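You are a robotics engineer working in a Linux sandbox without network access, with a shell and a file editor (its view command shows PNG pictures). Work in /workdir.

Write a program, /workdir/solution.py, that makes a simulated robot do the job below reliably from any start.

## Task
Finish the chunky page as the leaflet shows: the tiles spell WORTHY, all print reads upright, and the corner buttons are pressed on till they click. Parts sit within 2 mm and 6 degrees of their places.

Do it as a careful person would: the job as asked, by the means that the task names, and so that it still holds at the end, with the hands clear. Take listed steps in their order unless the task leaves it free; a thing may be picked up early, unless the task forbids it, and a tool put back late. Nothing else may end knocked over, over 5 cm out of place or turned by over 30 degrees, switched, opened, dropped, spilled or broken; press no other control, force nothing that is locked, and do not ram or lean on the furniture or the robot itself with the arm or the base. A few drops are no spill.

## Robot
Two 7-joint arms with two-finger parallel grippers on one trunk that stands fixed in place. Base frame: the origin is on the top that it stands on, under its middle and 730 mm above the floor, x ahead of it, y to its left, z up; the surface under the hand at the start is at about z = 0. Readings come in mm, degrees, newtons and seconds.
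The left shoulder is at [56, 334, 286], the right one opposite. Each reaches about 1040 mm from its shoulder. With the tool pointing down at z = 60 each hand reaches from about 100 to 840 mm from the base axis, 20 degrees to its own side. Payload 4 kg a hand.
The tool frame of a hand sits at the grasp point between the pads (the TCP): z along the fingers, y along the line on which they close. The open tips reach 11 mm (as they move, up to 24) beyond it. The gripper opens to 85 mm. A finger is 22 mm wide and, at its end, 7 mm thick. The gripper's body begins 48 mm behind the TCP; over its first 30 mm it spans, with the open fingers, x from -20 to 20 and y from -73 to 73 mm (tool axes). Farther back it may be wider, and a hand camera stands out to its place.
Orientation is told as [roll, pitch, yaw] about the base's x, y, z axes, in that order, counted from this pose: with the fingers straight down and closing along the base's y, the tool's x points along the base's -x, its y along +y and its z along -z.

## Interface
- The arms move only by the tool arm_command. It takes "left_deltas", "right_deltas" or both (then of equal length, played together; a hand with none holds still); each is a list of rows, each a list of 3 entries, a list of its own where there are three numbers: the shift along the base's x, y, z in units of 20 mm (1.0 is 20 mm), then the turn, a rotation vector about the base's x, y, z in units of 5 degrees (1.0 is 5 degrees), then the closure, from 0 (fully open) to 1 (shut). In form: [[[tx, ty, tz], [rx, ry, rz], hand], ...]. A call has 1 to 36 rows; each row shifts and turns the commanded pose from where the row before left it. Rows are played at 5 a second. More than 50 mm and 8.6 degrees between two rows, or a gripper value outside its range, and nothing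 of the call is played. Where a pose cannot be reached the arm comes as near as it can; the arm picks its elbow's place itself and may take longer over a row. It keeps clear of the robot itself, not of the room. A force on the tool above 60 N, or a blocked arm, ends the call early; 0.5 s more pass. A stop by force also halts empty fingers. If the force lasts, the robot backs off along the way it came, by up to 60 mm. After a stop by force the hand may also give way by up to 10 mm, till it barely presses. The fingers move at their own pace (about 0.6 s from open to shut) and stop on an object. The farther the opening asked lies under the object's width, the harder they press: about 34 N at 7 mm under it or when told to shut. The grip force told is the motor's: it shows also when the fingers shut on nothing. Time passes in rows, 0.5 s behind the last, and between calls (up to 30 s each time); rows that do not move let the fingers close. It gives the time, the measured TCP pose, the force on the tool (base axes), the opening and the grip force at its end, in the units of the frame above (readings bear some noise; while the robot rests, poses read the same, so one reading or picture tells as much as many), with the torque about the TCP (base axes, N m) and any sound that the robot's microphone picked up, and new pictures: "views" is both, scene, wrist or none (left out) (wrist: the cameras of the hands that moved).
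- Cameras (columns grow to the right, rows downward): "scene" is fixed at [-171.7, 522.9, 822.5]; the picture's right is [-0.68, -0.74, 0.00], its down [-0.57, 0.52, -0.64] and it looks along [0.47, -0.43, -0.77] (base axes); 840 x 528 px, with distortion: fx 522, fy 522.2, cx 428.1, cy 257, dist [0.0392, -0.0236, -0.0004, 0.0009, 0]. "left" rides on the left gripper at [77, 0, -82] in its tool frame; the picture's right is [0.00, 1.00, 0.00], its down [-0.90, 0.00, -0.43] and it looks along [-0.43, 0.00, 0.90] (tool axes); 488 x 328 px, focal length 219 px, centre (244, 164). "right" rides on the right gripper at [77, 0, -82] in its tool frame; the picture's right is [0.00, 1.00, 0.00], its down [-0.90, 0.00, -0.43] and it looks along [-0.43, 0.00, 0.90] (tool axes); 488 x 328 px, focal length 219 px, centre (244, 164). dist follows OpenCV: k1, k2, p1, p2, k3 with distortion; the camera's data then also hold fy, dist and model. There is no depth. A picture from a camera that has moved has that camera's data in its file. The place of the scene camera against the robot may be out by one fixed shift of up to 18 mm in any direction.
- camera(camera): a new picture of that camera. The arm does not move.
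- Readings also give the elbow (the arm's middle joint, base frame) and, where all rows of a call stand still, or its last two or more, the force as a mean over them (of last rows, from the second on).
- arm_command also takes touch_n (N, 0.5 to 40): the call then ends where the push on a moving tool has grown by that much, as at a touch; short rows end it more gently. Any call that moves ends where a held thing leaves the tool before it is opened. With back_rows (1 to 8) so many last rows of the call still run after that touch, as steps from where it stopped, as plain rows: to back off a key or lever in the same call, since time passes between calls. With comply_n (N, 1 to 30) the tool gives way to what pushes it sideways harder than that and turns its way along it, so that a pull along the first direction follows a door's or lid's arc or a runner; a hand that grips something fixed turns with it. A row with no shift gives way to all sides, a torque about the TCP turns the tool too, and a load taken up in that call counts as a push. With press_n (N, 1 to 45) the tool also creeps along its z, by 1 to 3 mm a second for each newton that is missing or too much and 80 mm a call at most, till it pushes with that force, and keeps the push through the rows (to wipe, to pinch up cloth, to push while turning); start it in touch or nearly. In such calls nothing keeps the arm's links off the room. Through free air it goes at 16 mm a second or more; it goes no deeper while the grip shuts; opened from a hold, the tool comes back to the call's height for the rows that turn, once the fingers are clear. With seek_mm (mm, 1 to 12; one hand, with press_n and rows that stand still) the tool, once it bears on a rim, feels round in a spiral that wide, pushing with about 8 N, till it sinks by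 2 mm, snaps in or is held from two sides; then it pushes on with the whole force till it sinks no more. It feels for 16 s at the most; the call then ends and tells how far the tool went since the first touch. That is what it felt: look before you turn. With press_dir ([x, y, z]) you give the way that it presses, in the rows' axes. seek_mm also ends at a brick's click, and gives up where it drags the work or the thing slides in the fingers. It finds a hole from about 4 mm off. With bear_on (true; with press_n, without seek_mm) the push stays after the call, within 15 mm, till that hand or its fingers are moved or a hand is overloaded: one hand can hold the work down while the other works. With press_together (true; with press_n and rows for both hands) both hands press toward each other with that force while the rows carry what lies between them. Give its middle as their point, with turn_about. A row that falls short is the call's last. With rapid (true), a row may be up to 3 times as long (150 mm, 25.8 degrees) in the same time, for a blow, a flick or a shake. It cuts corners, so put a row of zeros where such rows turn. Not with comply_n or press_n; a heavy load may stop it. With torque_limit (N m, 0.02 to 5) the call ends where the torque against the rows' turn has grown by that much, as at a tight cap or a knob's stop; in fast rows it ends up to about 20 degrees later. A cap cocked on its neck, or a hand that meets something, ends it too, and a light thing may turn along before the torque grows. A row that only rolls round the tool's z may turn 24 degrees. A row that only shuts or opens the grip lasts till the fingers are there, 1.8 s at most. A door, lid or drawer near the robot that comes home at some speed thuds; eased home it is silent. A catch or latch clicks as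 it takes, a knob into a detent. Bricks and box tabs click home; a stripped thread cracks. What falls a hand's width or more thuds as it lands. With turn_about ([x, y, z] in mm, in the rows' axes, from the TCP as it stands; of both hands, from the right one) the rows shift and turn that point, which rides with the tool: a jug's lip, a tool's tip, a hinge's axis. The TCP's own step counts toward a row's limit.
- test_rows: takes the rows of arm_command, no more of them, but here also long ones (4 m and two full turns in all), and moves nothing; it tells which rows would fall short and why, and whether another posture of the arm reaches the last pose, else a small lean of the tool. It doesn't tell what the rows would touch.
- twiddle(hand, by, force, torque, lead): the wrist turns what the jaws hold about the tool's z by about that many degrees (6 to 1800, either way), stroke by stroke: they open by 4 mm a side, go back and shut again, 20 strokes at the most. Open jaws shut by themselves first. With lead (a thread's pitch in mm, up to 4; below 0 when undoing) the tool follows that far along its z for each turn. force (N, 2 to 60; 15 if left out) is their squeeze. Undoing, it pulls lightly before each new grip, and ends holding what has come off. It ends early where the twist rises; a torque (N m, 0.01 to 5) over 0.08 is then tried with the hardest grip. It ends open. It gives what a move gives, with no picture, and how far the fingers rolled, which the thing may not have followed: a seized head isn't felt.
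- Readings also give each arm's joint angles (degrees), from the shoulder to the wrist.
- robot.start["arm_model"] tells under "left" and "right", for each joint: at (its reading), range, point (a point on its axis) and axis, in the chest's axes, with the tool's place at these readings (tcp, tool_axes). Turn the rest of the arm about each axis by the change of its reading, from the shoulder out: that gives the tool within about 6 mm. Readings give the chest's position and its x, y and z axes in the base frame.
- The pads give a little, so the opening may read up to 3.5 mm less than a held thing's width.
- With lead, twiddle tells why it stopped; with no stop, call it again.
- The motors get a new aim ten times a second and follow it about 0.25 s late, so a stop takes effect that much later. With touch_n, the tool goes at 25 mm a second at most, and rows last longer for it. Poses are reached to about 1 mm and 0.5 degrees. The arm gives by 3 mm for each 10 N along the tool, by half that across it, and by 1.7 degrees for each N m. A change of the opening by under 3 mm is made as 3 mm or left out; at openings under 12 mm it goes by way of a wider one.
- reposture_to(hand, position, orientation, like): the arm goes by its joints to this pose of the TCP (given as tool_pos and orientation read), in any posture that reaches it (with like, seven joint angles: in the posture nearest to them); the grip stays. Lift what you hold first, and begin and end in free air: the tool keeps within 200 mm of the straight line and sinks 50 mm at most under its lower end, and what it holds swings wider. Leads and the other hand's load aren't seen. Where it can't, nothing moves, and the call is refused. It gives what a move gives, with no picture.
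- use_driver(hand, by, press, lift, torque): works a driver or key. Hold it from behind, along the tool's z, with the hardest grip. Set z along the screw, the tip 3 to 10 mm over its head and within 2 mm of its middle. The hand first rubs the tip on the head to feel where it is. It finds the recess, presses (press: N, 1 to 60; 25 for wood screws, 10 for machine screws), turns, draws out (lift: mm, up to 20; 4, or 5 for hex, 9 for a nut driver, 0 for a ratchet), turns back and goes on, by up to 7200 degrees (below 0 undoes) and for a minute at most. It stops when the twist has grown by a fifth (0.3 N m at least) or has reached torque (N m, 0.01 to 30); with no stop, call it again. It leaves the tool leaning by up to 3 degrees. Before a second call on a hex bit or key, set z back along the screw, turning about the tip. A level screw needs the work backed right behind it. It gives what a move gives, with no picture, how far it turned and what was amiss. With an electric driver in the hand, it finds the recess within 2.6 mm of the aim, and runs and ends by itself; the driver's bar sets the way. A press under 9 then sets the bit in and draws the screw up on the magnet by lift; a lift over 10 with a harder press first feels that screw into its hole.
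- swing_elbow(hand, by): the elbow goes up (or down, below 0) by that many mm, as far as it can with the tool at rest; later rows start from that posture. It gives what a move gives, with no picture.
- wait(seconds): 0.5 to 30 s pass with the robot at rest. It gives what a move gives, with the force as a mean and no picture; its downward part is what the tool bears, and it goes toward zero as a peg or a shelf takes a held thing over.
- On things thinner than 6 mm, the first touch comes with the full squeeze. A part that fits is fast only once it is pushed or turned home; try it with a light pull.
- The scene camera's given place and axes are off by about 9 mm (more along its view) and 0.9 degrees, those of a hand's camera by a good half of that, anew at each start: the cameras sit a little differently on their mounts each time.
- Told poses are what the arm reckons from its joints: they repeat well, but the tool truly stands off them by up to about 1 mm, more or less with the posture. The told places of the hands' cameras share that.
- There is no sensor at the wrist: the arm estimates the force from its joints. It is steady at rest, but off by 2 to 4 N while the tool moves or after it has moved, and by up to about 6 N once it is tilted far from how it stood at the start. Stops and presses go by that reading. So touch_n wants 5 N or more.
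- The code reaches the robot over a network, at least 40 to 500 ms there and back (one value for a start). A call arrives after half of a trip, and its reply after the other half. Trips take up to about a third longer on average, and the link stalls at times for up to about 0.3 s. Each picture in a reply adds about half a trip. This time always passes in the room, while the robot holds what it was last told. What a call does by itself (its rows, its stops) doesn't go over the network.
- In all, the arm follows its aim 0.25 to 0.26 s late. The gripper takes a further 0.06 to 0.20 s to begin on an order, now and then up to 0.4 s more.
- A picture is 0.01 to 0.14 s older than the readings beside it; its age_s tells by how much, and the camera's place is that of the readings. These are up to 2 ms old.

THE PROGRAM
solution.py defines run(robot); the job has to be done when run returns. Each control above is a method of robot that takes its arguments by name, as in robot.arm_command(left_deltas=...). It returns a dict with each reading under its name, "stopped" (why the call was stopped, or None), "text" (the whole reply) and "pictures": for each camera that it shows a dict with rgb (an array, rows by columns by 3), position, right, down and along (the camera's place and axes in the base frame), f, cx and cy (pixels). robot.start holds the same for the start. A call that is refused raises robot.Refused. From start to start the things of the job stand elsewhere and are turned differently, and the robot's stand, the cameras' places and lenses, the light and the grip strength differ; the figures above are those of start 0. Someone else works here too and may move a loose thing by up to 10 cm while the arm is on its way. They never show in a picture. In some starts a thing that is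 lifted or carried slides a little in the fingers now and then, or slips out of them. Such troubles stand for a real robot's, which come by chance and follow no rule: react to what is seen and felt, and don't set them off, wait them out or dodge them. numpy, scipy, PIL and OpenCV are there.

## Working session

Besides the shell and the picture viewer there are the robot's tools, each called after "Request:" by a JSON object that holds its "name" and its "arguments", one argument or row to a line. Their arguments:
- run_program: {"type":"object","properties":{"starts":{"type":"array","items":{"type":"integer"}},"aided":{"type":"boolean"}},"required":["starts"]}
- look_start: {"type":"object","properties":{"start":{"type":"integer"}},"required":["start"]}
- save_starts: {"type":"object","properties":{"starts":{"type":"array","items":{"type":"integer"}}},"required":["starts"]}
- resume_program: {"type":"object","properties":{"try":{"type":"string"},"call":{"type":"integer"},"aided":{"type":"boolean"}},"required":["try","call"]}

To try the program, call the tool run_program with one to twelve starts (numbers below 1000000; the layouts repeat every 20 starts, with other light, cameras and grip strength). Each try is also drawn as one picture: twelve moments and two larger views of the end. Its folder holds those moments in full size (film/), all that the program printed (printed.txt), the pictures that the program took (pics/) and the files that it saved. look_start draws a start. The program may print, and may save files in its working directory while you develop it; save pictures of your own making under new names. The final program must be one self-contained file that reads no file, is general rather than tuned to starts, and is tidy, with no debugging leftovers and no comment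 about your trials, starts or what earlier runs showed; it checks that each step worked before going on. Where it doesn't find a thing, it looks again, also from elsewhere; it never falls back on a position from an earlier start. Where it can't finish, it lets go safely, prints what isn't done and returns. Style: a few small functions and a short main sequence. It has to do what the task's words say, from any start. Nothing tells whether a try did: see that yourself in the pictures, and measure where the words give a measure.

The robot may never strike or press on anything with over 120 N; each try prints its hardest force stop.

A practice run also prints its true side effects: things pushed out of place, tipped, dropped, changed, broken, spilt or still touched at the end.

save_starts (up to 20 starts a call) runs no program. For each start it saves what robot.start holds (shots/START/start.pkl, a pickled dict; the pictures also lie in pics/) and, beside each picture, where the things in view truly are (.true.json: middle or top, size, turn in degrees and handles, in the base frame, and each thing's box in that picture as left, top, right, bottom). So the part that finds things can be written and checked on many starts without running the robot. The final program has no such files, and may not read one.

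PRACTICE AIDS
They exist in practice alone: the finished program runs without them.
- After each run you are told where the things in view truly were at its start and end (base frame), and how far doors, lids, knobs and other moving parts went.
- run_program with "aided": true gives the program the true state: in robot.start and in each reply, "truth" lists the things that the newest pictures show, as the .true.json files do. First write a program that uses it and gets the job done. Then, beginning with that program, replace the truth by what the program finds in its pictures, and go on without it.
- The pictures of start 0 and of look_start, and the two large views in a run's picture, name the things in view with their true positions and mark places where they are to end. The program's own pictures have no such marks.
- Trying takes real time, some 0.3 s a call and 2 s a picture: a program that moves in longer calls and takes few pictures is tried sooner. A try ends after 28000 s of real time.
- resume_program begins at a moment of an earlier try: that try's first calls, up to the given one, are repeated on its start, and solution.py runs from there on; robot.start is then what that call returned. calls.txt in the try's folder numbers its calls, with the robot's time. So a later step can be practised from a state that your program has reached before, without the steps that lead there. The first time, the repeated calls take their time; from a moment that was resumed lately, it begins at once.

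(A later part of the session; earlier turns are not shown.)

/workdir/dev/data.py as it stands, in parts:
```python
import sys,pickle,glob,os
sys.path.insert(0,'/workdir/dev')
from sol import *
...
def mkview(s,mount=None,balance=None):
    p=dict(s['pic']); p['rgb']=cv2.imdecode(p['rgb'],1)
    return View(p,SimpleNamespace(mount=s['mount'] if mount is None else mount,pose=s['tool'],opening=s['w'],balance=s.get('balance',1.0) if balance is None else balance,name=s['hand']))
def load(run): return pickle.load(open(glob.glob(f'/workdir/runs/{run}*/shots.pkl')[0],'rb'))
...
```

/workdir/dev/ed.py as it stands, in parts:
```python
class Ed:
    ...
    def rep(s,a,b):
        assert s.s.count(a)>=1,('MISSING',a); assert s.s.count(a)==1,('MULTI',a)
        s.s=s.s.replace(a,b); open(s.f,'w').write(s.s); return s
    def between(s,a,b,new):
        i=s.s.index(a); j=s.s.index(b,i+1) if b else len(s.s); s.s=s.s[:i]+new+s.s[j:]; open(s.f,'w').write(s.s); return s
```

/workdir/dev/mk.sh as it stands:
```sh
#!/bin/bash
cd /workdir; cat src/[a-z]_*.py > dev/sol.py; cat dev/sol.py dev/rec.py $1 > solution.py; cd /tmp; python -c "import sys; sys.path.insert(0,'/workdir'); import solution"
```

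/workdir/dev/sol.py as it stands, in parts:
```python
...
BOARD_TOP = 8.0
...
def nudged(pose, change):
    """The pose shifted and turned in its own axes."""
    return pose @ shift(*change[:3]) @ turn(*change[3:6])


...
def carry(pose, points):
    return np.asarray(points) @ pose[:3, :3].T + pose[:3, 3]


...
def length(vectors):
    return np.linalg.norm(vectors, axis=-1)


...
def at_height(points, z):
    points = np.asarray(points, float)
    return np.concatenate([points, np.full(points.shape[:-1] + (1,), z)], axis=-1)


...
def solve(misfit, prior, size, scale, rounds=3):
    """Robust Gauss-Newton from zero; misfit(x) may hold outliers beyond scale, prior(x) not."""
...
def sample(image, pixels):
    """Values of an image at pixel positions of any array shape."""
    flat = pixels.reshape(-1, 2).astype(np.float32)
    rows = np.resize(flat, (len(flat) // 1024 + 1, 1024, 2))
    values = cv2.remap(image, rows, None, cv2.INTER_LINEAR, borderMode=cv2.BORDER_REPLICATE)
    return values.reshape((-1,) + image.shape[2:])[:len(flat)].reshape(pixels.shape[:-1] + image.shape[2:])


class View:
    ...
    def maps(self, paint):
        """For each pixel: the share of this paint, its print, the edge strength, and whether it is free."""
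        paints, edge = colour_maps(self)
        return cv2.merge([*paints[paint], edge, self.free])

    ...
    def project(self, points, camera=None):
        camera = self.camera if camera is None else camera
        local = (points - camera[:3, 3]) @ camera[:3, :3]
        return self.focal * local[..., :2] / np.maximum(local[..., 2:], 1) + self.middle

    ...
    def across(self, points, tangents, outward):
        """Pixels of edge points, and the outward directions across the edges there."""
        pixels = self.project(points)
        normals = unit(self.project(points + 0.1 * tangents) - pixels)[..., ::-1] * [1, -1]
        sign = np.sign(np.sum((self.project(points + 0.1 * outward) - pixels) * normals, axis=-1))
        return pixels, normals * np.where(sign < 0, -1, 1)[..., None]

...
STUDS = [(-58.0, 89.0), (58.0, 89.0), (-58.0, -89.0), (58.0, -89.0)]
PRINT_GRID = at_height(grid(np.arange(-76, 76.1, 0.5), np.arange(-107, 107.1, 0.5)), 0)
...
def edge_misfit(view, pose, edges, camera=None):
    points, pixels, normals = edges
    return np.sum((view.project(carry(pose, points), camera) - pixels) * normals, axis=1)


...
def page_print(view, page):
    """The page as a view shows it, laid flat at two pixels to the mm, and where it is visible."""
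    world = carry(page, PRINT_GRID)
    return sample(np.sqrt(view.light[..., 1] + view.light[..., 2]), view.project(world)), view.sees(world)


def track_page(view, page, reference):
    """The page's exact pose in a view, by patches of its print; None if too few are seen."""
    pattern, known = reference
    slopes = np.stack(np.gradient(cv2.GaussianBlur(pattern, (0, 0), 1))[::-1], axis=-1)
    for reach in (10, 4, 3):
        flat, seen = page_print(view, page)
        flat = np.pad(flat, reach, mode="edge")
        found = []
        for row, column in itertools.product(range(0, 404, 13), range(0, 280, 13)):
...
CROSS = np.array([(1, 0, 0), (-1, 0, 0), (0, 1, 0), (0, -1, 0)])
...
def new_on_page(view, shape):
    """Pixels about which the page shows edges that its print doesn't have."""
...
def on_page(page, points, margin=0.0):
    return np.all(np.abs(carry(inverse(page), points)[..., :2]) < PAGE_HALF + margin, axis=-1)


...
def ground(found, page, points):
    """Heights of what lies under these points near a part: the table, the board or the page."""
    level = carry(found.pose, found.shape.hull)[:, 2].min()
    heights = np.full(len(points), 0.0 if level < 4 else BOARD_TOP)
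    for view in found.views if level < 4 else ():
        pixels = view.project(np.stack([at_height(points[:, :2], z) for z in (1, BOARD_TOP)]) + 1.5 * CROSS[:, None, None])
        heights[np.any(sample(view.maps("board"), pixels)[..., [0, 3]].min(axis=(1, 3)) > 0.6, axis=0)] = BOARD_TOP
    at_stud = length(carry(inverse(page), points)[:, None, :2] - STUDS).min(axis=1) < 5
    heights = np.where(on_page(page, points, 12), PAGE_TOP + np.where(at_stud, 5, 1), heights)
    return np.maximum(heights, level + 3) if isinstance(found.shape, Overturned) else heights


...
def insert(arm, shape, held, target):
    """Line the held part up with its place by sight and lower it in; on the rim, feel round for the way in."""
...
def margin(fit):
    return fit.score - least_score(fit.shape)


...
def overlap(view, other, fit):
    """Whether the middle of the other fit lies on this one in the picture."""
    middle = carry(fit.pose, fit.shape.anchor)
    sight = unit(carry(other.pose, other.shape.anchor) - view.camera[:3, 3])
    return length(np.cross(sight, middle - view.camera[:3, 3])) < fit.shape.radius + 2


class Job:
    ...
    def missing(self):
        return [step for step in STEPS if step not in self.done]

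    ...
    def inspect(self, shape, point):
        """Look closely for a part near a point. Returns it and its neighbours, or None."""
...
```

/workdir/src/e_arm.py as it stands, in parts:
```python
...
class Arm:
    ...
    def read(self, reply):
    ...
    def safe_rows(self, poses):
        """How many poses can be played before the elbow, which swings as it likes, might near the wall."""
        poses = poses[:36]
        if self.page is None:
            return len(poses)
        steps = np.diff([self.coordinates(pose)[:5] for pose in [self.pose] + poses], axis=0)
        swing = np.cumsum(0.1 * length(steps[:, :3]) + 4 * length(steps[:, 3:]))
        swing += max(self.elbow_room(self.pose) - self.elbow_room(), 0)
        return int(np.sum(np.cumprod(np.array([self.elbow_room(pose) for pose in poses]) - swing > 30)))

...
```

```bash
cd /workdir; cat src/i_job.py src/z_run.py; cat dev/rec.py dev/sum.py dev/topple.py
```

```text
# ---------------------------------------------------------------- the job

TIME_LIMIT = 4000.0
Step = namedtuple("Step", "name shape place")
STEPS = [Step(name, shape, shift(x, y, -POCKET_DEPTH) @ turn(z=angle))
         for (name, shape), (x, y, angle, *_) in zip(SHAPES.items(), POCKETS)]
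STEPS += [Step(f"button {k + 1}", BUTTON, shift(x, y)) for k, (x, y) in enumerate(STUDS)]
Fit = namedtuple("Fit", "score shape pose")


def least_score(shape):
    """The score under which a close view isn't taken to show this part."""
    return 1.35 if shape is BUTTON else 1.2 if shape.solid else 1.8 if isinstance(shape, Overturned) else 1.7


def margin(fit):
    return fit.score - least_score(fit.shape)


def apart(first, second):
    """The level distance between the origins of two poses."""
    return length((first - second)[:2, 3])


def overlap(view, other, fit):
    """Whether the middle of the other fit lies on this one in the picture."""
    middle = carry(fit.pose, fit.shape.anchor)
    sight = unit(carry(other.pose, other.shape.anchor) - view.camera[:3, 3])
    return length(np.cross(sight, middle - view.camera[:3, 3])) < fit.shape.radius + 2


class Job:
    def __init__(self, robot):
        self.robot = robot
        self.arms = [Arm(robot, "right"), Arm(robot, "left")]
        self.surveys, self.close_views, self.done = [], [], []
        self.failed_places, self.failed_plans = [], []

    @property
    def arm(self):
        """The arm at work; the other one is parked."""
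        return self.arms[0]

    @property
    def views(self):
        return self.surveys + self.close_views

    def missing(self):
        return [step for step in STEPS if step not in self.done]

    def use(self, arm):
        if arm is not self.arm:
            park(self.arm)
            arm.page = self.arm.page
            self.arms.reverse()

    def prepare(self):
        """Find the page, calibrate both hand cameras on it and look over the table."""
        for arm in self.arms:
            arm.reposture(arm.pose_at([370, arm.pose[1, 3], 260, 0, 0, 90]))
        page, views = find_page(self.robot, self.arm), []
        for arm in self.arms:
            arm.page = page
        park(self.arms[1])
        for arm in list(self.arms):
            self.use(arm)
            views += study_page(arm) + survey(arm)
        self.surveys = views

    def seated(self):
        return [(step.shape, self.arm.page @ step.place) for step in self.done]

    def is_seated(self, shape, point):
        """Whether something of this shape, seen at this point, is likely a part that is already done."""
        return any(kind.paint == shape.paint and length((point - pose[:3, 3])[:2]) < 0.6 * kind.radius + 6
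                   for kind, pose in self.seated())

    def parts_near(self, view, point, wanted):
        """The loose parts that a view shows near a point; each patch goes to the shape that fits it best."""
        page = self.arm.page
        where = lambda other: length((other - point)[:2]) < 130 and in_work_area(page, other)
        search = lambda shapes, seeds: [Fit(score, shape, pose) for shape in shapes
                                        for pose, score in candidates(shape, [view], page, where, seeds)]
        seated = [Fit(shape.score([view], pose[None])[0], shape, pose) for shape, pose in self.seated()]
        unbeaten = lambda fits: [
            fit for fit in fits if not any(overlap(view, other, fit) for other in seated if other.shape.paint ==
                                           fit.shape.paint) and not any(
                other.score > fit.score and margin(other) > 0 and overlap(view, other, fit) for other in fits + seated)]
        fits = search({form for step in self.missing() for form in step.shape.forms}, blobs)
        if on_page(page, point, 50) and not any(margin(fit) > 0.2 for fit in unbeaten(fits) if fit.shape in wanted):
            fits += search(wanted, new_on_page)
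        return unbeaten(fits)

    def inspect(self, shape, point):
        """Look closely for a part near a point. Returns it and its neighbours, or None."""
        side = 1 if point[1] < self.arm.page[1, 3] else -1
        if abs(point[1] - self.arm.page[1, 3]) > 110 or point[0] < 150:
            self.use(next(arm for arm in self.arms if arm.side == side))
        self.arm.asked = OPEN
        view = look_at(self.arm, at_height(point[:2], 15))
        fits = self.parts_near(view, point, shape.forms)
        likely = [fit for fit in fits if fit.shape in shape.forms and margin(fit) > -0.6
                  and sum(apart(fit.pose, pose) < 8 for pose in self.failed_places) < 4]
        if not likely:
            return None
        best = max(likely, key=lambda fit: margin(fit) - length(fit.pose[:2, 3] - point[:2]) / 300)
        middle = carry(best.pose, best.shape.anchor)
        found = self.measure(best.shape, middle, view if length((middle - point)[:2]) < 35 else None)
        if found is None or self.is_seated(found.shape, found.pose[:3, 3]):
            return None
        return found, self.seated() + [(fit.shape, fit.pose) for fit in fits
                                       if margin(fit) > 0 and apart(fit.pose, found.pose) > shape.radius]

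    def measure(self, shape, middle, view):
        """A part's exact pose, from as many close views as it takes; None if they don't show the part."""
        arm = self.arm
        views = [view or look_at(arm, middle)]
        while True:
            pose, _ = search_pose(shape, views, views[0].project(middle), arm.page)
            scores = [shape.score([view], pose[None])[0] for view in views]
            clear = tilt(pose) < 1 and min(scores) > max(least_score(shape), 1.6)
            if len(views) == 3 or clear and len(views) >= min(len(levels_at(arm.page, middle)), 2):
                break
            views.append(look_at(arm, carry(pose, shape.anchor), views))
        self.close_views = (self.close_views + views)[-6:]
        return Found(shape, fit_resting(shape, views, pose), views) if max(scores) > least_score(shape) else None

    def leads(self, shape, last_seen):
        """Points to look for a part at: where it was last, what the views so far show, and what new ones do."""
        if last_seen is not None:
            yield last_seen
        for elsewhere in (None, True, False):
            if elsewhere is not None:
                yield self.arm.page[:3, 3]
                views = [] if elsewhere else self.surveys[-10:]
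                for arm in list(self.arms):
                    self.use(arm)
                    views += survey(arm, elsewhere)
                self.surveys, self.close_views = views, []
            where = lambda point: in_work_area(self.arm.page, point) and not on_page(self.arm.page, point, 8)
            for form in shape.forms:
                for pose, score in candidates(form, self.views, self.arm.page, where)[:5]:
                    if score > (1.0 if form is shape else 1.5):
                        yield carry(pose, form.anchor)

    def find(self, shape, last_seen):
        for point in self.leads(shape, last_seen):
            if self.arm.reply["clock"] > TIME_LIMIT:
                raise TimeoutError("the time is up")
            with contextlib.suppress(Blocked):
                sighting = self.inspect(shape, point)
                if sighting:
                    return sighting
        return None, None

    def choose(self, step, found, others):
        """The best plan that the robot has room for and that hasn't failed, and whether it leads to the page."""
        cost = lambda plan: plan.cost + 35 * sum(alike(plan, other) for other in self.failed_plans)
        no_room = []
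        for for_page in (True, False):
            plans = (plans_for_page(self.arms, found, others, step.place) if for_page else
                     plans_for_board(self.arms, found, others, step.place, self.spots(found.pose)))
            for plan in sorted(plans, key=cost):
                if for_page and cost(plan) > 60 or any(alike(plan, other) for other in no_room):
                    continue
                self.use(plan.arm)
                if plan.arm.may_go(plan.tool @ shift(z=-APPROACH), plan.tool, opening=plan.opening):
                    return plan, for_page
                no_room.append(plan)
        raise Blocked("no way to take the part")

    def spots(self, near):
        return free_spots(self.arm.page, self.views, near[:3, 3])

    def advance(self, step, found, others):
        """Move a part to its place, or else to where it can be taken better; tells whether it is in place."""
        goal = self.arm.page @ step.place
        self.failed_places.append(found.pose)
        if step.shape is BUTTON and apart(found.pose, goal) < 5 and tilt(found.pose) < 20:
            self.use(max(self.arms, key=lambda arm: min(length(goal[:2, 3] - arm.shoulder[:2]), 280)))
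            return press_on(self.arm, step.place)
        if is_at(step.shape, found.pose, goal, 4) and any(
                shows_in_place(view, step.shape, step.place) for view in found.views):
            return True
        plan, for_page = self.choose(step, found, others)
        self.failed_plans.append(plan)
        held = pick(plan, found)
        self.failed_places, self.failed_plans = [], []
        for view in self.views:
            view.ignore(carry(found.pose, found.shape.anchor), found.shape.radius + 4)
        if for_page:
            return put_in(plan.arm, step.shape, held, plan.target)
        set_down(plan.arm, held, plan.target)
        return False

    def recover(self):
        """After a mishap: set down on the board what is still held, and lift the hand clear."""
        arm = self.arm
        with contextlib.suppress(Blocked):
            if not is_holding(arm):
                arm.grip(min(arm.opening + 6, OPEN))
            arm.back_out()
        for spot in self.spots(arm.pose) if is_holding(arm) else ():
            with contextlib.suppress(Blocked):
                twist = np.clip(arm.coordinates(arm.pose)[5], -140, 140)
                arm.travel(arm.pose_at(np.r_[spot[:2], 70, 0, 0, twist]))
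                arm.feel(above(arm.pose, -42))
                return let_go(arm)

    def finish(self, step):
        """Find one part and bring it to its place, again and again if need be."""
        last_seen, self.failed_places = None, []
        for attempt in range(10):
            try:
                if attempt in (4, 8):
                    self.look_at_page()
                found, others = self.find(step.shape, last_seen)
                if found is None:
                    return
                last_seen = carry(found.pose, found.shape.anchor)
                if self.advance(step, found, others):
                    return self.done.append(step)
            except Blocked:
                self.recover()
            if carry(self.arm.pose, 24 * UP)[2] < 75:
                last_seen = carry(self.arm.pose, 40 * UP)

    def look_at_page(self):
        """A view of the whole page, which also tells if that has been moved."""
        arm = self.arm
        arm.asked = OPEN
        view = look_at(arm, arm.page[:3, 3])
        page = track_page(view, arm.page, arm.reference)
        page = track_page(view, search_page(view)[1], arm.reference) if page is None else page
        if page is not None:
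            arm.page = levelled(page)
        return view

    def check(self):
        """Look the page over; an unfastened part that no view shows in its place counts as not done."""
        views, doubtful = [], [step for step in self.done if step.shape is not BUTTON]
        while doubtful and len(views) < 4:
            point = carry(self.arm.page, doubtful[0].place[:3, 3])
            views.append(look_at(self.arm, point, views[1:]) if views else self.look_at_page())
            doubtful = [step for step in doubtful if not shows_in_place(views[-1], step.shape, step.place)]
        self.done = [step for step in self.done if step not in doubtful]

    def withdraw(self):
        for arm in self.arms:
            with contextlib.suppress(Blocked):
                park(arm)


def run(robot):
    job = Job(robot)
    for _ in range(3):
        try:
            if not job.surveys:
                job.prepare()
            for step in job.missing():
                job.finish(step)
            job.check()
        except Blocked as trouble:
            print("Held up:", trouble)
        except TimeoutError:
            break
        if not job.missing():
            break
    job.withdraw()
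    missing = ", ".join(step.name for step in job.missing())
    print(f"Not done: {missing}" if missing else "The page is finished.")


# ---- dev recorder
import pickle, time, traceback, sys
SHOTS=[]; LOGF=open('log.txt','w'); CLOCK=[0]; T0=time.time()
def fmt(x):
    if isinstance(x,np.ndarray): return '['+' '.join('%.2f'%v if abs(v)<20 else '%.0f'%v for v in x.ravel())+']'
    return '%.2f'%x if isinstance(x,float) else str(x)
def log(*a): print('%4d'%CLOCK[0],*map(fmt,a),file=LOGF,flush=True)
def ps(P): return np.r_[P[:3,3].round(),round(heading(P[:,0])),round(tilt(P))].astype(int).tolist()
class Spy:
    def __init__(s,r): s._r=r; s.start=r.start; s.Refused=r.Refused; s.truth=r.start.get('truth'); s.n=0
    def __getattr__(s,k):
        fn=getattr(s._r,k)
        def call(**kw):
            s.n+=1
            try: rep=fn(**kw)
            except s.Refused as e: log('   ! refused',k,str(e)[:200]); raise
            CLOCK[0]=rep.get('clock',CLOCK[0])
            if rep.get('truth'): s.truth=rep['truth']
            ex=[l[:150] for l in rep['text'].split('\n') if not l.startswith(('left_','right_','chest','clock','left joints','right joints','taken','stops so','every row','hardest','stopped'))]
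            st=rep.get('stopped') or ''
            if k!='test_rows' and (ex or st and not('changed by as much' in st)): log('   !',k,'call',s.n,st[:130].replace('; the commanded pose is now the measured one',''),[e for e in ex if 'stopped in' not in e])
            if rep.get('pictures'): s.pic=rep['pictures']
            if 'right_elbow' in rep and (kw.get('right_deltas') or kw.get('hand')=='right') and k!='test_rows': TRACE.append((rep['clock'],k,len(kw.get('right_deltas',[])),rep['right_tool_pos'],rep['right_orientation'],rep['right_joint angles'],rep['right_elbow']))
            if k=='swing_elbow': log('   swing',rep['right_elbow'])
            if 'right_elbow' in rep and J and J[0].arm.page is not None:
                room=SIDE_WALL-ELBOW_RADIUS-carry(inverse(J[0].arm.page),np.array(rep['right_elbow']))[0]
                if room<MINROOM[0]-3:
                    MINROOM[0]=room
                    if room<40: log('   ELBOW ROOM',room,k)
            return rep
        return call
TAG=['']; J=[]; MINROOM=[999]; TRACE=[]
def wrap_(owner,name,after):
    g=globals(); fn=getattr(owner,name) if owner else g[name]
    def w(*a,**k):
        old=TAG[0]
        if name!='look': TAG[0]=name
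        try: r=fn(*a,**k)
        finally: TAG[0]=old
        after(r,*a,**k); return r
    setattr(owner,name,w) if owner else g.__setitem__(name,w)
def _look(v,self):
    p=dict(self.robot.pic[self.name]); p['rgb']=cv2.imencode('.png',p['rgb'])[1]; v.id=len(SHOTS)
    SHOTS.append(dict(tag=TAG[0],hand=self.name,pic=p,tool=self.pose,w=self.opening,truth=self.robot.truth,mount=self.mount,page=self.page,balance=self.balance,t=self.reply['clock']))
wrap_(Arm,'look',_look)
_bi=Blocked.__init__
def _binit(s,*a): _bi(s,*a); log('  BLOCKED',str(a[0])[:150],'in',[f.name for f in traceback.extract_stack()[-6:-1] if f.name!='w'][-3:],'shot',len(SHOTS)-1)
Blocked.__init__=_binit
NAME={f:('back of ' if f is not v else '')+k for k,v in SHAPES.items() for f in v.forms}; NAME[BUTTON]='button'
wrap_(None,'study_page',lambda r,arm: log('calib',arm.name,len(r),ps(arm.page),difference(np.eye(4),arm.mount)))
wrap_(None,'survey',lambda r,arm,*a: log('survey',arm.name,len(r),a))
wrap_(Job,'inspect',lambda r,s,sh,pt: log(' inspect',NAME[sh],pt[:2].round(),s.arm.name,'shot',len(SHOTS)-1,None if r is None else (ps(r[0].pose),'' if r[0].shape is sh else 'OVERTURNED',[round(float(r[0].shape.score([v],r[0].pose[None])[0]),2) for v in r[0].views],[NAME[k] for k,p in r[1] if length((p-r[0].pose)[:2,3])<70])))
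wrap_(Job,'choose',lambda r,s,*a: log(' plan','page' if r[1] else 'board',r[0].arm.name,'cost',r[0].cost,'w',r[0].width,r[0].opening,'lean',round(tilt(r[0].tool@DOWN)),'' if r[1] else (ps(r[0].target),round(tilt(r[0].target@inverse(a[1].pose)@r[0].tool@DOWN)))))
_co=close_on
def close_on(arm,sh,w):
    try: _co(arm,sh,w)
    finally: log(' grip',arm.asked,arm.opening,arm.squeeze)
_mg=Arm.may_go
def may_go(arm,*a,**k):
    r=_mg(arm,*a,**k)
    if not r and TAG[0]=='choose': log('   no go',arm.name,a[-1][:3,3].round(),a[-1][:3,2])
    return r
Arm.may_go=may_go
def _sih(r,arm,sh,held):
    SHOTS[-1].update(page_seen=r[0],held=r[1],expected=held,shape=NAME[sh]); c=lambda h:h@shift(*sh.anchor)
    log('  hand shot',len(SHOTS)-1,difference(c(held),c(r[1])),'page',difference(arm.page,r[0])[[0,1,2,5]])
wrap_(None,'see_in_hand',_sih)
def _feel(r,arm,goal,**k):
    log('  feel','free' if r else 'touch',difference(goal,arm.pose)[[0,1,2,5]],'F',arm.force)
wrap_(Arm,'feel',_feel)
_press=Arm.press
def press(arm,force,**k):
    p=arm.pose; _press(arm,force,**k); log('  press',force,k,difference(p,arm.pose)[:3],'F',arm.force)
Arm.press=press
def _sip(r,v,sh,place):
    if not r or TAG[0]!='check':
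        page=track_page(v,v.arm.page,v.arm.reference)
        if page is None: return log(' in place: no page, shot',v.id)
        g=page@place; pose=search_near(sh,v,g,g,[1.5,1.5,.01,.01,.01,3]); log(' in place',r,NAME[sh],'shot',v.id,difference(g,pose)[[0,1,5]],float(sh.score([v],pose[None])[0]))
wrap_(None,'shows_in_place',_sip)
wrap_(None,'press_on',lambda r,*a: log(' tapped',r))
TIME_LIMIT=2600
wrap_(Job,'check',lambda r,s: log('== check',[x.name for x in s.missing()]))
wrap_(Job,'finish',lambda r,s,st: log('==',st.name,st in s.done,'real',int(time.time()-T0),'cpu',int(time.process_time())))
import os,socket,resource
_run=run
_nr=next_rests; _pp=plans_for_page
def run(robot):
    spy=Spy(robot); init=Job.__init__
    def _init(s,r): init(s,r); J.append(s)
    Job.__init__=_init
    try: _run(spy)
    except Exception: log(traceback.format_exc()); print('EXC')
    log('calls',spy.n,'minroom',MINROOM[0],'rss',resource.getrusage(0).ru_maxrss//1000)
    pickle.dump(dict(shots=SHOTS,trace=TRACE,arms={a.name:dict(mount=a.mount,page=a.page,reference=a.reference,balance=a.balance) for a in J[0].arms}),open('shots.pkl','wb'))
# summary of a batch: python sum.py 012 [-v]
import sys,glob,re
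for d in sorted(glob.glob(f'/workdir/runs/{sys.argv[1]}*'),key=lambda d:int(d.split('start')[1])):
    L=open(d+'/log.txt').read().split('\n')
    n=lambda p:sum(p in l for l in L)
    print('#####',d.split('/')[-1],open(d+'/printed.txt').read().strip()[-150:],'| t',L[-2][:5],'seeks',n('seek_mm'),'hand',n('hand shot'),'staged',n('plan board'),'inspNone',sum('inspect' in l and l.endswith('None') for l in L),[l[5:] for l in L if 'real' in l][-1:],[l[5:] for l in L if 'rss' in l])
    for l in L:
        if any(k in l for k in('BLOCKED','False','Traceback','Error','no page','tapped','thud','crack','left the','ELBOW','OVERT')) or 'check [' in l and '[]' not in l: print(l[:190])

# ---- experiment: overturn parts and look at them
def truth_of(spy,name):
    return [t for t in spy.truth if t['name'].startswith(name)]
def _run(robot):
    global next_rests,plans_for_page
    job=Job(robot); job.prepare(); plans_for_page=lambda *a:[]
    for k,name in((7,'large'),(8,'small'),(9,'gold'),(6,'verse'),(10,'corner')):
        step=STEPS[k]
        try:
            found,others=job.find(step.shape,None)
            next_rests=lambda f:[turn(x=90),turn(x=-90),turn(y=90),turn(y=-90)]
            plan,_=job.choose(step,found,others); job.use(plan.arm); arm=plan.arm
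            held=pick(plan,found)
            goal=above(plan.target@inverse(held),40); arm.travel(goal)
            end=max((goal@shift(z=24)@turn(y=a)@shift(z=-24) for a in(33,-33)),key=lambda p:tilt(p@DOWN))
            end=above(end,20-carry(end,hand_points(OPEN)[1])[:,2].min()); log('drop from',carry(end@held,step.shape.hull)[:,2].min(),tilt(end@held))
            arm.play([goal@shift(z=24)@turn(y=0)@shift(z=-24)]+[shift(*difference(goal,end)[:3]*q)@placed(turn(*difference(goal,end)[3:]*q)@goal,goal[:3,3]) for q in np.linspace(.1,1,10)])
            arm.grip(OPEN); arm.move(above(arm.pose,50))
            point=plan.target[:3,3]; views=[look_at(arm,at_height(point[:2],15))]
            t=min(truth_of(robot,name),key=lambda t:length(t['centre']-point)); log('TOPPLED',t); views=[]
            TAG[0]='look '+name
            for _ in range(3): views.append(look_at(arm,np.array(t['centre']),views))
            TAG[0]=''; job.close_views=(job.close_views+views)[-6:]
            if k==10: next_rests,plans_for_page=_nr,_pp; job.finish(step)
        except Exception as e:
            log('fail',name,repr(e)); job.recover()
```

View /workdir/start0/pics/000_scene.png

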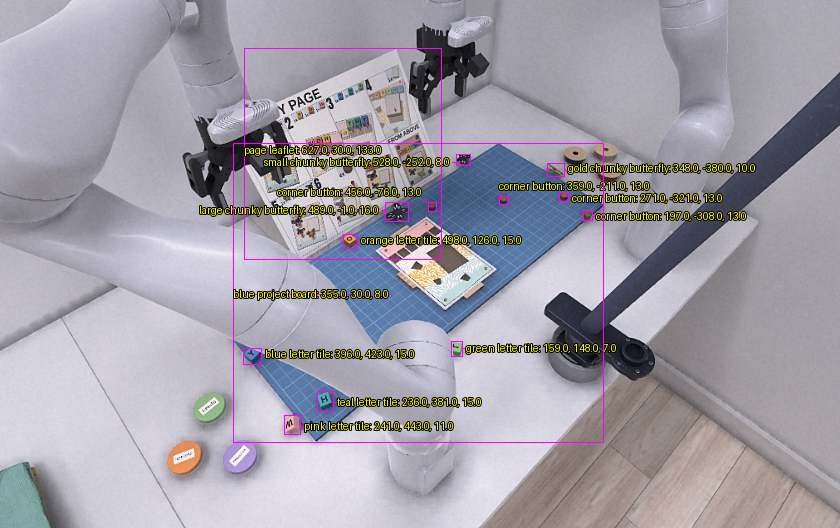

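```bash
cd /workdir; cat dev/ed.py; awk 'length>120{print FILENAME": "FNR": "length}' src/*.py; python -m pyflakes dev/sol.py 2>&1 | head; ls runs/019_start29; python dev/sum.py 019
```

```text
class Ed:
    def __init__(s,f): s.f='/workdir/src/'+f; s.s=open(s.f).read()
    def rep(s,a,b):
        assert s.s.count(a)>=1,('MISSING',a); assert s.s.count(a)==1,('MULTI',a)
        s.s=s.s.replace(a,b); open(s.f,'w').write(s.s); return s
    def between(s,a,b,new):
        i=s.s.index(a); j=s.s.index(b,i+1) if b else len(s.s); s.s=s.s[:i]+new+s.s[j:]; open(s.f,'w').write(s.s); return s
src/g_grasp.py: 53: 123
python3.13: No module named pyflakes
calls.txt
film
film.png
log.txt
pics
printed.txt
shots.pkl
solution.py
##### 019_start29 The page is finished. | t 1523  seeks 5 hand 16 staged 4 inspNone 0 ['== button 4 True real 1425 cpu 109'] ['calls 699 minroom 72.24 rss 441']
 410   BLOCKED the part is no longer where it was seen in ['finish', 'advance', 'pick'] shot 33
 921  tapped True
1152  in place False button shot 80 [-5.21 -0.58 0.54] 0.47
1152  tapped False
1308  in place False button shot 85 [-5.51 -0.19 1.66] 0.52
1308  tapped False
1458  tapped True
1507  in place False small butterfly shot 93 [1.83 -0.57 0.14] 2.05
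##### 019_start35 The page is finished. | t 1001  seeks 5 hand 14 staged 4 inspNone 0 ['== button 4 True real 991 cpu 101'] ['calls 569 minroom 30.60 rss 435']
  75    ELBOW ROOM 36.66 arm_command
  94    ELBOW ROOM 30.60 arm_command
 296   BLOCKED the part is no longer where it was seen in ['finish', 'advance', 'pick'] shot 25
 900  tapped True
 977  in place False tile Y shot 80 [0.32 -0.61 -0.83] 0.61
##### 019_start36 The page is finished. | t 1200  seeks 3 hand 14 staged 2 inspNone 0 ['== button 4 True real 1111 cpu 103'] ['calls 525 minroom 185.77 rss 431']
 994  tapped True
1186  tapped True
##### 019_start38 The page is finished. | t 2033  seeks 3 hand 14 staged 4 inspNone 19 ['== tile W True real 1776 cpu 183'] ['calls 1383 minroom 167.77 rss 451']
 191   BLOCKED the pose is out of reach in ['set_down', 'travel', 'move'] shot 15
 193   BLOCKED the pose is out of reach in ['recover', 'travel', 'move'] shot 15
 194   BLOCKED the pose is out of reach in ['recover', 'travel', 'move'] shot 15
 195   BLOCKED the pose is out of reach in ['recover', 'travel', 'move'] shot 15
 196   BLOCKED the pose is out of reach in ['recover', 'travel', 'move'] shot 15
 197   BLOCKED the pose is out of reach in ['park', 'travel', 'move'] shot 15
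 197   BLOCKED no place to look from in ['find', 'inspect', 'look_at'] shot 15
 197   BLOCKED no place to look from in ['find', 'inspect', 'look_at'] shot 15
 209   BLOCKED the pose is out of reach in ['park', 'travel', 'move'] shot 15
 240   BLOCKED no way to take the part in ['finish', 'advance', 'choose'] shot 16
 262   BLOCKED no way to take the part in ['finish', 'advance', 'choose'] shot 17
 297   BLOCKED no way to take the part in ['finish', 'advance', 'choose'] shot 19
 320   BLOCKED no way to take the part in ['finish', 'advance', 'choose'] shot 20
 655 survey left 4 (False,)
 689 survey right 4 (False,)
 765 == tile W False real 573 cpu 54
1199  tapped True
1407  in place False gold butterfly shot 119 [1.48 0.31 -0.59] 2.12
1414 == check ['tile W']
1448   BLOCKED the pose is out of reach in ['set_down', 'travel', 'move'] shot 122
1450   BLOCKED the pose is out of reach in ['recover', 'travel', 'move'] shot 122
1451   BLOCKED the pose is out of reach in ['recover', 'travel', 'move'] shot 122
1451   BLOCKED the pose is out of reach in ['recover', 'travel', 'move'] shot 122
1452   BLOCKED the pose is out of reach in ['recover', 'travel', 'move'] shot 122
1453   BLOCKED the pose is out of reach in ['park', 'travel', 'move'] shot 122
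1453   BLOCKED no place to look from in ['find', 'inspect', 'look_at'] shot 122
1453   BLOCKED no place to look from in ['find', 'inspect', 'look_at'] shot 122
1466   BLOCKED the pose is out of reach in ['park', 'travel', 'move'] shot 122
1503   BLOCKED no way to take the part in ['finish', 'advance', 'choose'] shot 124
1526   BLOCKED no way to take the part in ['finish', 'advance', 'choose'] shot 125
1559   BLOCKED no way to take the part in ['finish', 'advance', 'choose'] shot 127
1582   BLOCKED no way to take the part in ['finish', 'advance', 'choose'] shot 128
1826 survey left 4 (False,)
1859 survey right 4 (False,)
1870 == tile W False real 1659 cpu 174
1877 == check ['tile W']
1992  in place False tile Y shot 165 [-0.70 -0.46 0.36] -0.01
1992  in place False gold butterfly shot 165 [1.08 1.02 -0.49] 1.63
1992  in place False tile W shot 165 [-0.63 0.22 6.35] 1.44
2001  in place False gold butterfly shot 166 [1.43 0.51 -1.38] 1.88
2001  in place False tile W shot 166 [-0.66 -4.21 -0.42] 0.06
2015  in place False tile W shot 167 [0.00 -0.00 -0.00] -0.25
##### 019_start39 The page is finished. | t  963  seeks 4 hand 14 staged 0 inspNone 0 ['== button 4 True real 912 cpu 97'] ['calls 486 minroom 143.13 rss 435']
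 180    ! reposture_to call 88 stopped (left hand): the held thing left the tool []
 180   BLOCKED stopped (left hand): the held thing left the tool; the commanded pose is now the measured one in ['insert', 'travel', 'reposture'] shot 15
 796  tapped True
 950  in place False gold butterfly shot 70 [1.64 -0.25 -0.20] 2.14
##### 019_start46 The page is finished. | t  996  seeks 3 hand 14 staged 2 inspNone 0 ['== button 4 True real 951 cpu 97'] ['calls 548 minroom 30.26 rss 442']
  88    ELBOW ROOM 38.77 arm_command
  90    ELBOW ROOM 33.58 arm_command
 132    ELBOW ROOM 30.26 arm_command
 345   BLOCKED the part is no longer where it was seen in ['finish', 'advance', 'pick'] shot 31
 917  tapped True
 984  in place False gold butterfly shot 78 [1.46 0.85 0.02] 2.17
```

```bash
cd /workdir/dev; cat > /tmp/e1.py <<'EOF'
import sys; sys.path.insert(0,'/workdir/dev')
from ed import Ed
Ed('e_arm.py').rep("np.cumsum(0.1 * length(steps[:, :3])","np.cumsum(0.18 * length(steps[:, :3])")
Ed('g_grasp.py').rep("""    for view in found.views if level < 4 else ():
        pixels = view.project(np.stack([at_height(points[:, :2], z) for z in (1, BOARD_TOP)]) + 1.5 * CROSS[:, None, None])
        heights[np.any(sample(view.maps("board"), pixels)[..., [0, 3]].min(axis=(1, 3)) > 0.6, axis=0)] = BOARD_TOP
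""","""    probes = np.stack([at_height(points[:, :2], z) for z in (1, BOARD_TOP)]) + 1.5 * CROSS[:, None, None]
    for view in found.views if level < 4 else ():
        board = sample(view.maps("board"), view.project(probes))[..., [0, 3]].min(axis=(1, 3))
        heights[np.any(board > 0.6, axis=0)] = BOARD_TOP
""")
Ed('i_job.py').between("""        unbeaten = lambda fits: [""","""    def inspect(""","""        fits = search({form for step in self.missing() for form in step.shape.forms}, blobs)
        clear = any(margin(fit) > 0.2 and fit.shape in wanted for fit in unbeaten(view, fits, seated))
        if on_page(page, point, 50) and not clear:
            fits += search(wanted, new_on_page)
        return unbeaten(view, fits, seated)

""").rep('''class Job:
''','''def unbeaten(view, fits, seated):
    """The fits that neither a better one nor a seated part of the same paint accounts for."""
    def explains(other, fit):
        same = other.shape.paint == fit.shape.paint and any(other is part for part in seated)
        return (same or other.score > fit.score and margin(other) > 0) and overlap(view, other, fit)

    return [fit for fit in fits if not any(explains(other, fit) for other in fits + seated)]


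class Job:
    """What is known of the table, and the steps that are done."""

''')
EOF
python /tmp/e1.py; ./mk.sh; python - <<'EOF'
import ast,re
src=open('/workdir/dev/sol.py').read()
t=ast.parse(src)
names=set()
for n in ast.walk(t):
    if isinstance(n,(ast.FunctionDef,ast.ClassDef)): names.add(n.name)
for n in t.body:
    if isinstance(n,ast.Assign):
        for x in ast.walk(n.targets[0]):
            if isinstance(x,ast.Name): names.add(x.id)
for n in sorted(names):
    if len(re.findall(r'\b'+n+r'\b',src))<2: print('unused',n)
for n in ast.walk(t):
    if isinstance(n,ast.FunctionDef):
        L=n.end_lineno-n.lineno+1
        if L>24: print(n.name,L)
        body=ast.get_source_segment(src,n)
        for a in n.args.args:
            if len(re.findall(r'\b'+a.arg+r'\b',body))<2: print('unused arg',n.name,a.arg)
for m in set(re.findall(r'self\.(\w+)',src)):
    if len(re.findall(r'\.'+m+r'\b',src))<2 and ('def '+m) not in src: print('attr',m)
EOF
awk 'length>120{print FILENAME": "FNR": "length}' /workdir/src/*.py
```

```text
unused run
track_page 33
unused arg new_on_page shape
search_pose 28
```

```bash
cd /workdir; grep -n "0.18 \* length" src/e_arm.py; grep -n "probes" src/g_grasp.py; grep -n "unbeaten" src/i_job.py; grep -n "seeds\|new_on_page\|blobs" src/*.py; ls runs | tail -3
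```

```text
147:        swing = np.cumsum(0.18 * length(steps[:, :3]) + 4 * length(steps[:, 3:]))
52:    probes = np.stack([at_height(points[:, :2], z) for z in (1, BOARD_TOP)]) + 1.5 * CROSS[:, None, None]
54:        board = sample(view.maps("board"), view.project(probes))[..., [0, 3]].min(axis=(1, 3))
32:def unbeaten(view, fits, seated):
97:        clear = any(margin(fit) > 0.2 and fit.shape in wanted for fit in unbeaten(view, fits, seated))
100:        return unbeaten(view, fits, seated)
src/d_parts.py:208:def blobs(view, shape):
src/d_parts.py:225:def new_on_page(view, shape):
src/d_parts.py:339:def candidates(shape, views, page, where, seeds=blobs):
src/d_parts.py:341:    fits = [search_pose(shape, [view], pixel, page, 300) for view in views for pixel in seeds(view, shape)
src/i_job.py:93:        search = lambda shapes, seeds: [Fit(score, shape, pose) for shape in shapes
src/i_job.py:94:                                        for pose, score in candidates(shape, [view], page, where, seeds)]
src/i_job.py:96:        fits = search({form for step in self.missing() for form in step.shape.forms}, blobs)
src/i_job.py:99:            fits += search(wanted, new_on_page)
019_start38
019_start39
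019_start46
```

```bash
cd /workdir/dev; cp sol.py /tmp/sol_old.py; cat > /tmp/e2.py <<'EOF'
import sys; sys.path.insert(0,'/workdir/dev')
from ed import Ed
Ed('d_parts.py').rep("def new_on_page(view, shape):","def new_on_page(view, _shape):")
Ed('c_page.py').between("def track_page(view, page, reference):",None,'''def match_print(view, page, reference, reach):
    """Patches of the page's print: where they belong, where the view shows them, and the way that this is sure."""
    pattern, known = reference
    slopes = np.stack(np.gradient(cv2.GaussianBlur(pattern, (0, 0), 1))[::-1], axis=-1)
    flat, seen = page_print(view, page)
    flat = np.pad(flat, reach, mode="edge")
    for row, column in itertools.product(range(0, 404, 13), range(0, 280, 13)):
        box = np.s_[row:row + 26, column:column + 26]
        point = PRINT_GRID[box].mean(axis=(0, 1))
        if not (seen[box].all() and known[box].all()) or length(point[:2] - STUDS).min() < 14:
            continue
        around = flat[row:row + 26 + 2 * reach, column:column + 26 + 2 * reach]
        match = cv2.matchTemplate(around, pattern[box], cv2.TM_CCOEFF_NORMED)
        _, top, _, (x, y) = cv2.minMaxLoc(match)
        if top < 0.75 or not (0 < x < 2 * reach and 0 < y < 2 * reach):
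            continue
        low, high = match[[y, y - 1], [x - 1, x]], match[[y, y + 1], [x + 1, x]]
        offset = np.array([x, y]) - reach + 0.5 * (low - high) / np.minimum(low + high - 2 * top, -1e-6)
        strengths, ways = np.linalg.eigh(np.einsum("ijk,ijl->kl", slopes[box], slopes[box]))
        for way in ways.T[strengths > 0.2 * strengths[1]]:
            yield point, point + at_height(offset / 2, 0), at_height(way, 0)


def track_page(view, page, reference):
    """The page's exact pose in a view, by patches of its print; None if too few are seen."""
    for reach in (10, 4, 3):
        found = list(match_print(view, page, reference, reach))
        if len(found) < 20:
            return None
        points, shown, ways = (np.array(item) for item in zip(*found))
        pixels, normals = view.across(carry(page, shown), np.cross(ways, [0, 0, 1]) @ page[:3, :3].T,
                                      ways @ page[:3, :3].T)
        misfit = lambda x: edge_misfit(view, nudged(page, x), (points, pixels, normals))
        change = solve(misfit, lambda x: x / [4, 4, 1.5, 0.3, 0.3, 1], 6, reach / 10, rounds=6)
        agreeing = np.sum(np.abs(misfit(change)) < 0.7)
        page = nudged(page, change)
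    return page if agreeing >= max(18, 0.4 * len(found)) else None


''')
EOF
python /tmp/e2.py; ./mk.sh; cat data.py; awk 'length>120{print FILENAME": "FNR": "length}' /workdir/src/*.py; for f in ../src/*.py; do tail -c 30 $f | xxd | tail -1; done
```

```text
import sys,pickle,glob,os
sys.path.insert(0,'/workdir/dev')
from sol import *
from types import SimpleNamespace
np.set_printoptions(precision=2,suppress=True,linewidth=160)
KEY={'pink':'W','orange l':'O','yellow l':'R','green l':'T','teal':'H','blue l':'Y','verse':'plaque','large':'large','small':'small','gold':'gold','corner':'button'}
def key(n):
    for k,v in KEY.items():
        if n.startswith(k): return v
def mkview(s,mount=None,balance=None):
    p=dict(s['pic']); p['rgb']=cv2.imdecode(p['rgb'],1)
    return View(p,SimpleNamespace(mount=s['mount'] if mount is None else mount,pose=s['tool'],opening=s['w'],balance=s.get('balance',1.0) if balance is None else balance,name=s['hand']))
def load(run): return pickle.load(open(glob.glob(f'/workdir/runs/{run}*/shots.pkl')[0],'rb'))
RUNS=['009_start0']+['010_start%d'%k for k in (2,3,4,5,7,8,10,11,12,13,14,17)]
def mosaic(ims,cols,name,size=None):
    h=max(i.shape[0] for i in ims); w=max(i.shape[1] for i in ims)
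    rows=(len(ims)+cols-1)//cols; M=np.zeros((rows*h,cols*w,3),np.uint8)
    for k,i in enumerate(ims):
        if i.dtype!=np.uint8: i=(np.clip(i,0,1)*255).astype(np.uint8)
        if i.ndim==2: i=np.dstack([i]*3)
        M[k//cols*h:k//cols*h+i.shape[0],k%cols*w:k%cols*w+i.shape[1]]=i
    cv2.imwrite(name,M[...,::-1])
CAL=pickle.load(open('/workdir/dev/cal.pkl','rb')) if os.path.exists('/workdir/dev/cal.pkl') else None
def looks(runs=None):
    for r in runs or RUNS:
        for s in load(r)['shots']:
            if not s['tag'].startswith('look'): continue
            w=s['tag'].split(); c=np.array([float(w[-2]),float(w[-1])]); name=' '.join(w[1:-2])
            ts=[t for t in s['truth'] if t['name']==name and length(np.array(t['centre'][:2])-c)<5]
            if ts: yield r,s,key(name),ts[0]
def crop(v,c,half=32,z=3):
    p=v.project(np.array(c,float)); M=np.float32([[z,0,z*(half-p[0])],[0,z,z*(half-p[1])]])
    return cv2.warpAffine(v.rgb,M,(2*half*z,2*half*z),flags=cv2.INTER_CUBIC),M
REF=pickle.load(open('/workdir/dev/ref.pkl','rb'))
def view_of(r,s): return mkview(s,CAL[r,s['hand']]['mount'],BOARD_RGB/REF[r,s['hand']][3:])
SH={k:SHAPES['tile '+k] for k in 'WORTHY'}; SH.update(plaque=PLAQUE,button=BUTTON,**{k:SHAPES[k+' butterfly'] for k in('large','small','gold')})
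SH.update(SHAPES)
def overlay(v,shape,pose,half=36,z=3,txt=''):
    im,M=crop(v,carry(pose,shape.anchor),half,z); im=(np.clip(im,0,1)*255).astype(np.uint8)
    shown,b=shape.edges_seen(unit(carry(inverse(pose),v.camera[:3,3])-shape.anchor))
    for p in v.project(carry(pose,shape.edges[0][shown])):
        q=M@np.r_[p,1]; cv2.circle(im,tuple(np.int32(q*16)),12,(255,0,0),-1,cv2.LINE_AA,4)
    a,b=[M@np.r_[v.project(carry(pose,np.array(p,float))),1] for p in((0,shape.radius*.6,shape.height),(0,shape.radius*.9,shape.height))]
    cv2.line(im,tuple(np.int32(a)),tuple(np.int32(b)),(255,0,255),2)
    cv2.putText(im,txt,(2,11),0,0.4,(255,255,0),1); return im
def groups(runs=None):
    G={}
    for r,s,k,t in looks(runs): G.setdefault((r,s['tag']),[]).append((r,s,k,t))
    return G.values()bash: xxd: command not found
bash: xxd: command not found
bash: xxd: command not found
bash: xxd: command not found
bash: xxd: command not found
bash: xxd: command not found
bash: xxd: command not found
bash: xxd: command not found
bash: xxd: command not found
bash: xxd: command not found
```

```bash
cd /workdir/dev; cat > /tmp/t40.py <<'EOF'
import sys; sys.path.insert(0,'/workdir/dev'); sys.path.insert(0,'/tmp')
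from data import *
import sol_old
D=load('019_start39'); n=0; worst=0
for s in D['shots']:
    if 'page_seen' in s:
        v=mkview(s); ref=D['arms'][s['hand']]['reference']
        a=track_page(v,s['page'],ref); b=sol_old.track_page(v,s['page'],ref)
        worst=max(worst,np.abs(a-b).max()); n+=1
print(n,worst)
EOF
OMP_NUM_THREADS=1 python /tmp/t40.py; grep -n -B3 "^# -----" sol.py | head -60
```

```text
14 0
21-POCKET_DEPTH = 4.0
22-
23-
24:# ---------------------------------------------------------------- geometry
--
107-    return x
108-
109-
110:# ---------------------------------------------------------------- pictures
--
190-        return steps[best + 1] + 0.5 * fraction, contrast[row, best] * peak[row, best - 1]
191-
192-
193:# ---------------------------------------------------------------- the page
--
342-    return page if agreeing >= max(18, 0.4 * len(found)) else None
343-
344-
345:# ---------------------------------------------------------------- the parts
--
547-               "gold butterfly": butterfly(46, "gold", POCKETS[9])})
548-
549-
550:# ---------------------------------------------------------------- finding parts
--
692-    return sorted(found, key=lambda fit: -fit[1])
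693-
694-
695:# ---------------------------------------------------------------- the arms
--
943-    return kept + stops[-1:]
944-
945-
946:# ---------------------------------------------------------------- getting ready
--
1037-    return arm.look()
1038-
1039-
1040:# ---------------------------------------------------------------- planning a grasp
--
1200-    return [spot for _, spot in sorted(rated, key=lambda item: item[0])[:4]]
1201-
1202-
1203:# ---------------------------------------------------------------- handling a part
--
1348-    return is_at(shape, pose, goal, 2) and shape.score([view], pose[None])[0] > least_score(shape)
1349-
1350-
1351:# ---------------------------------------------------------------- the job
```

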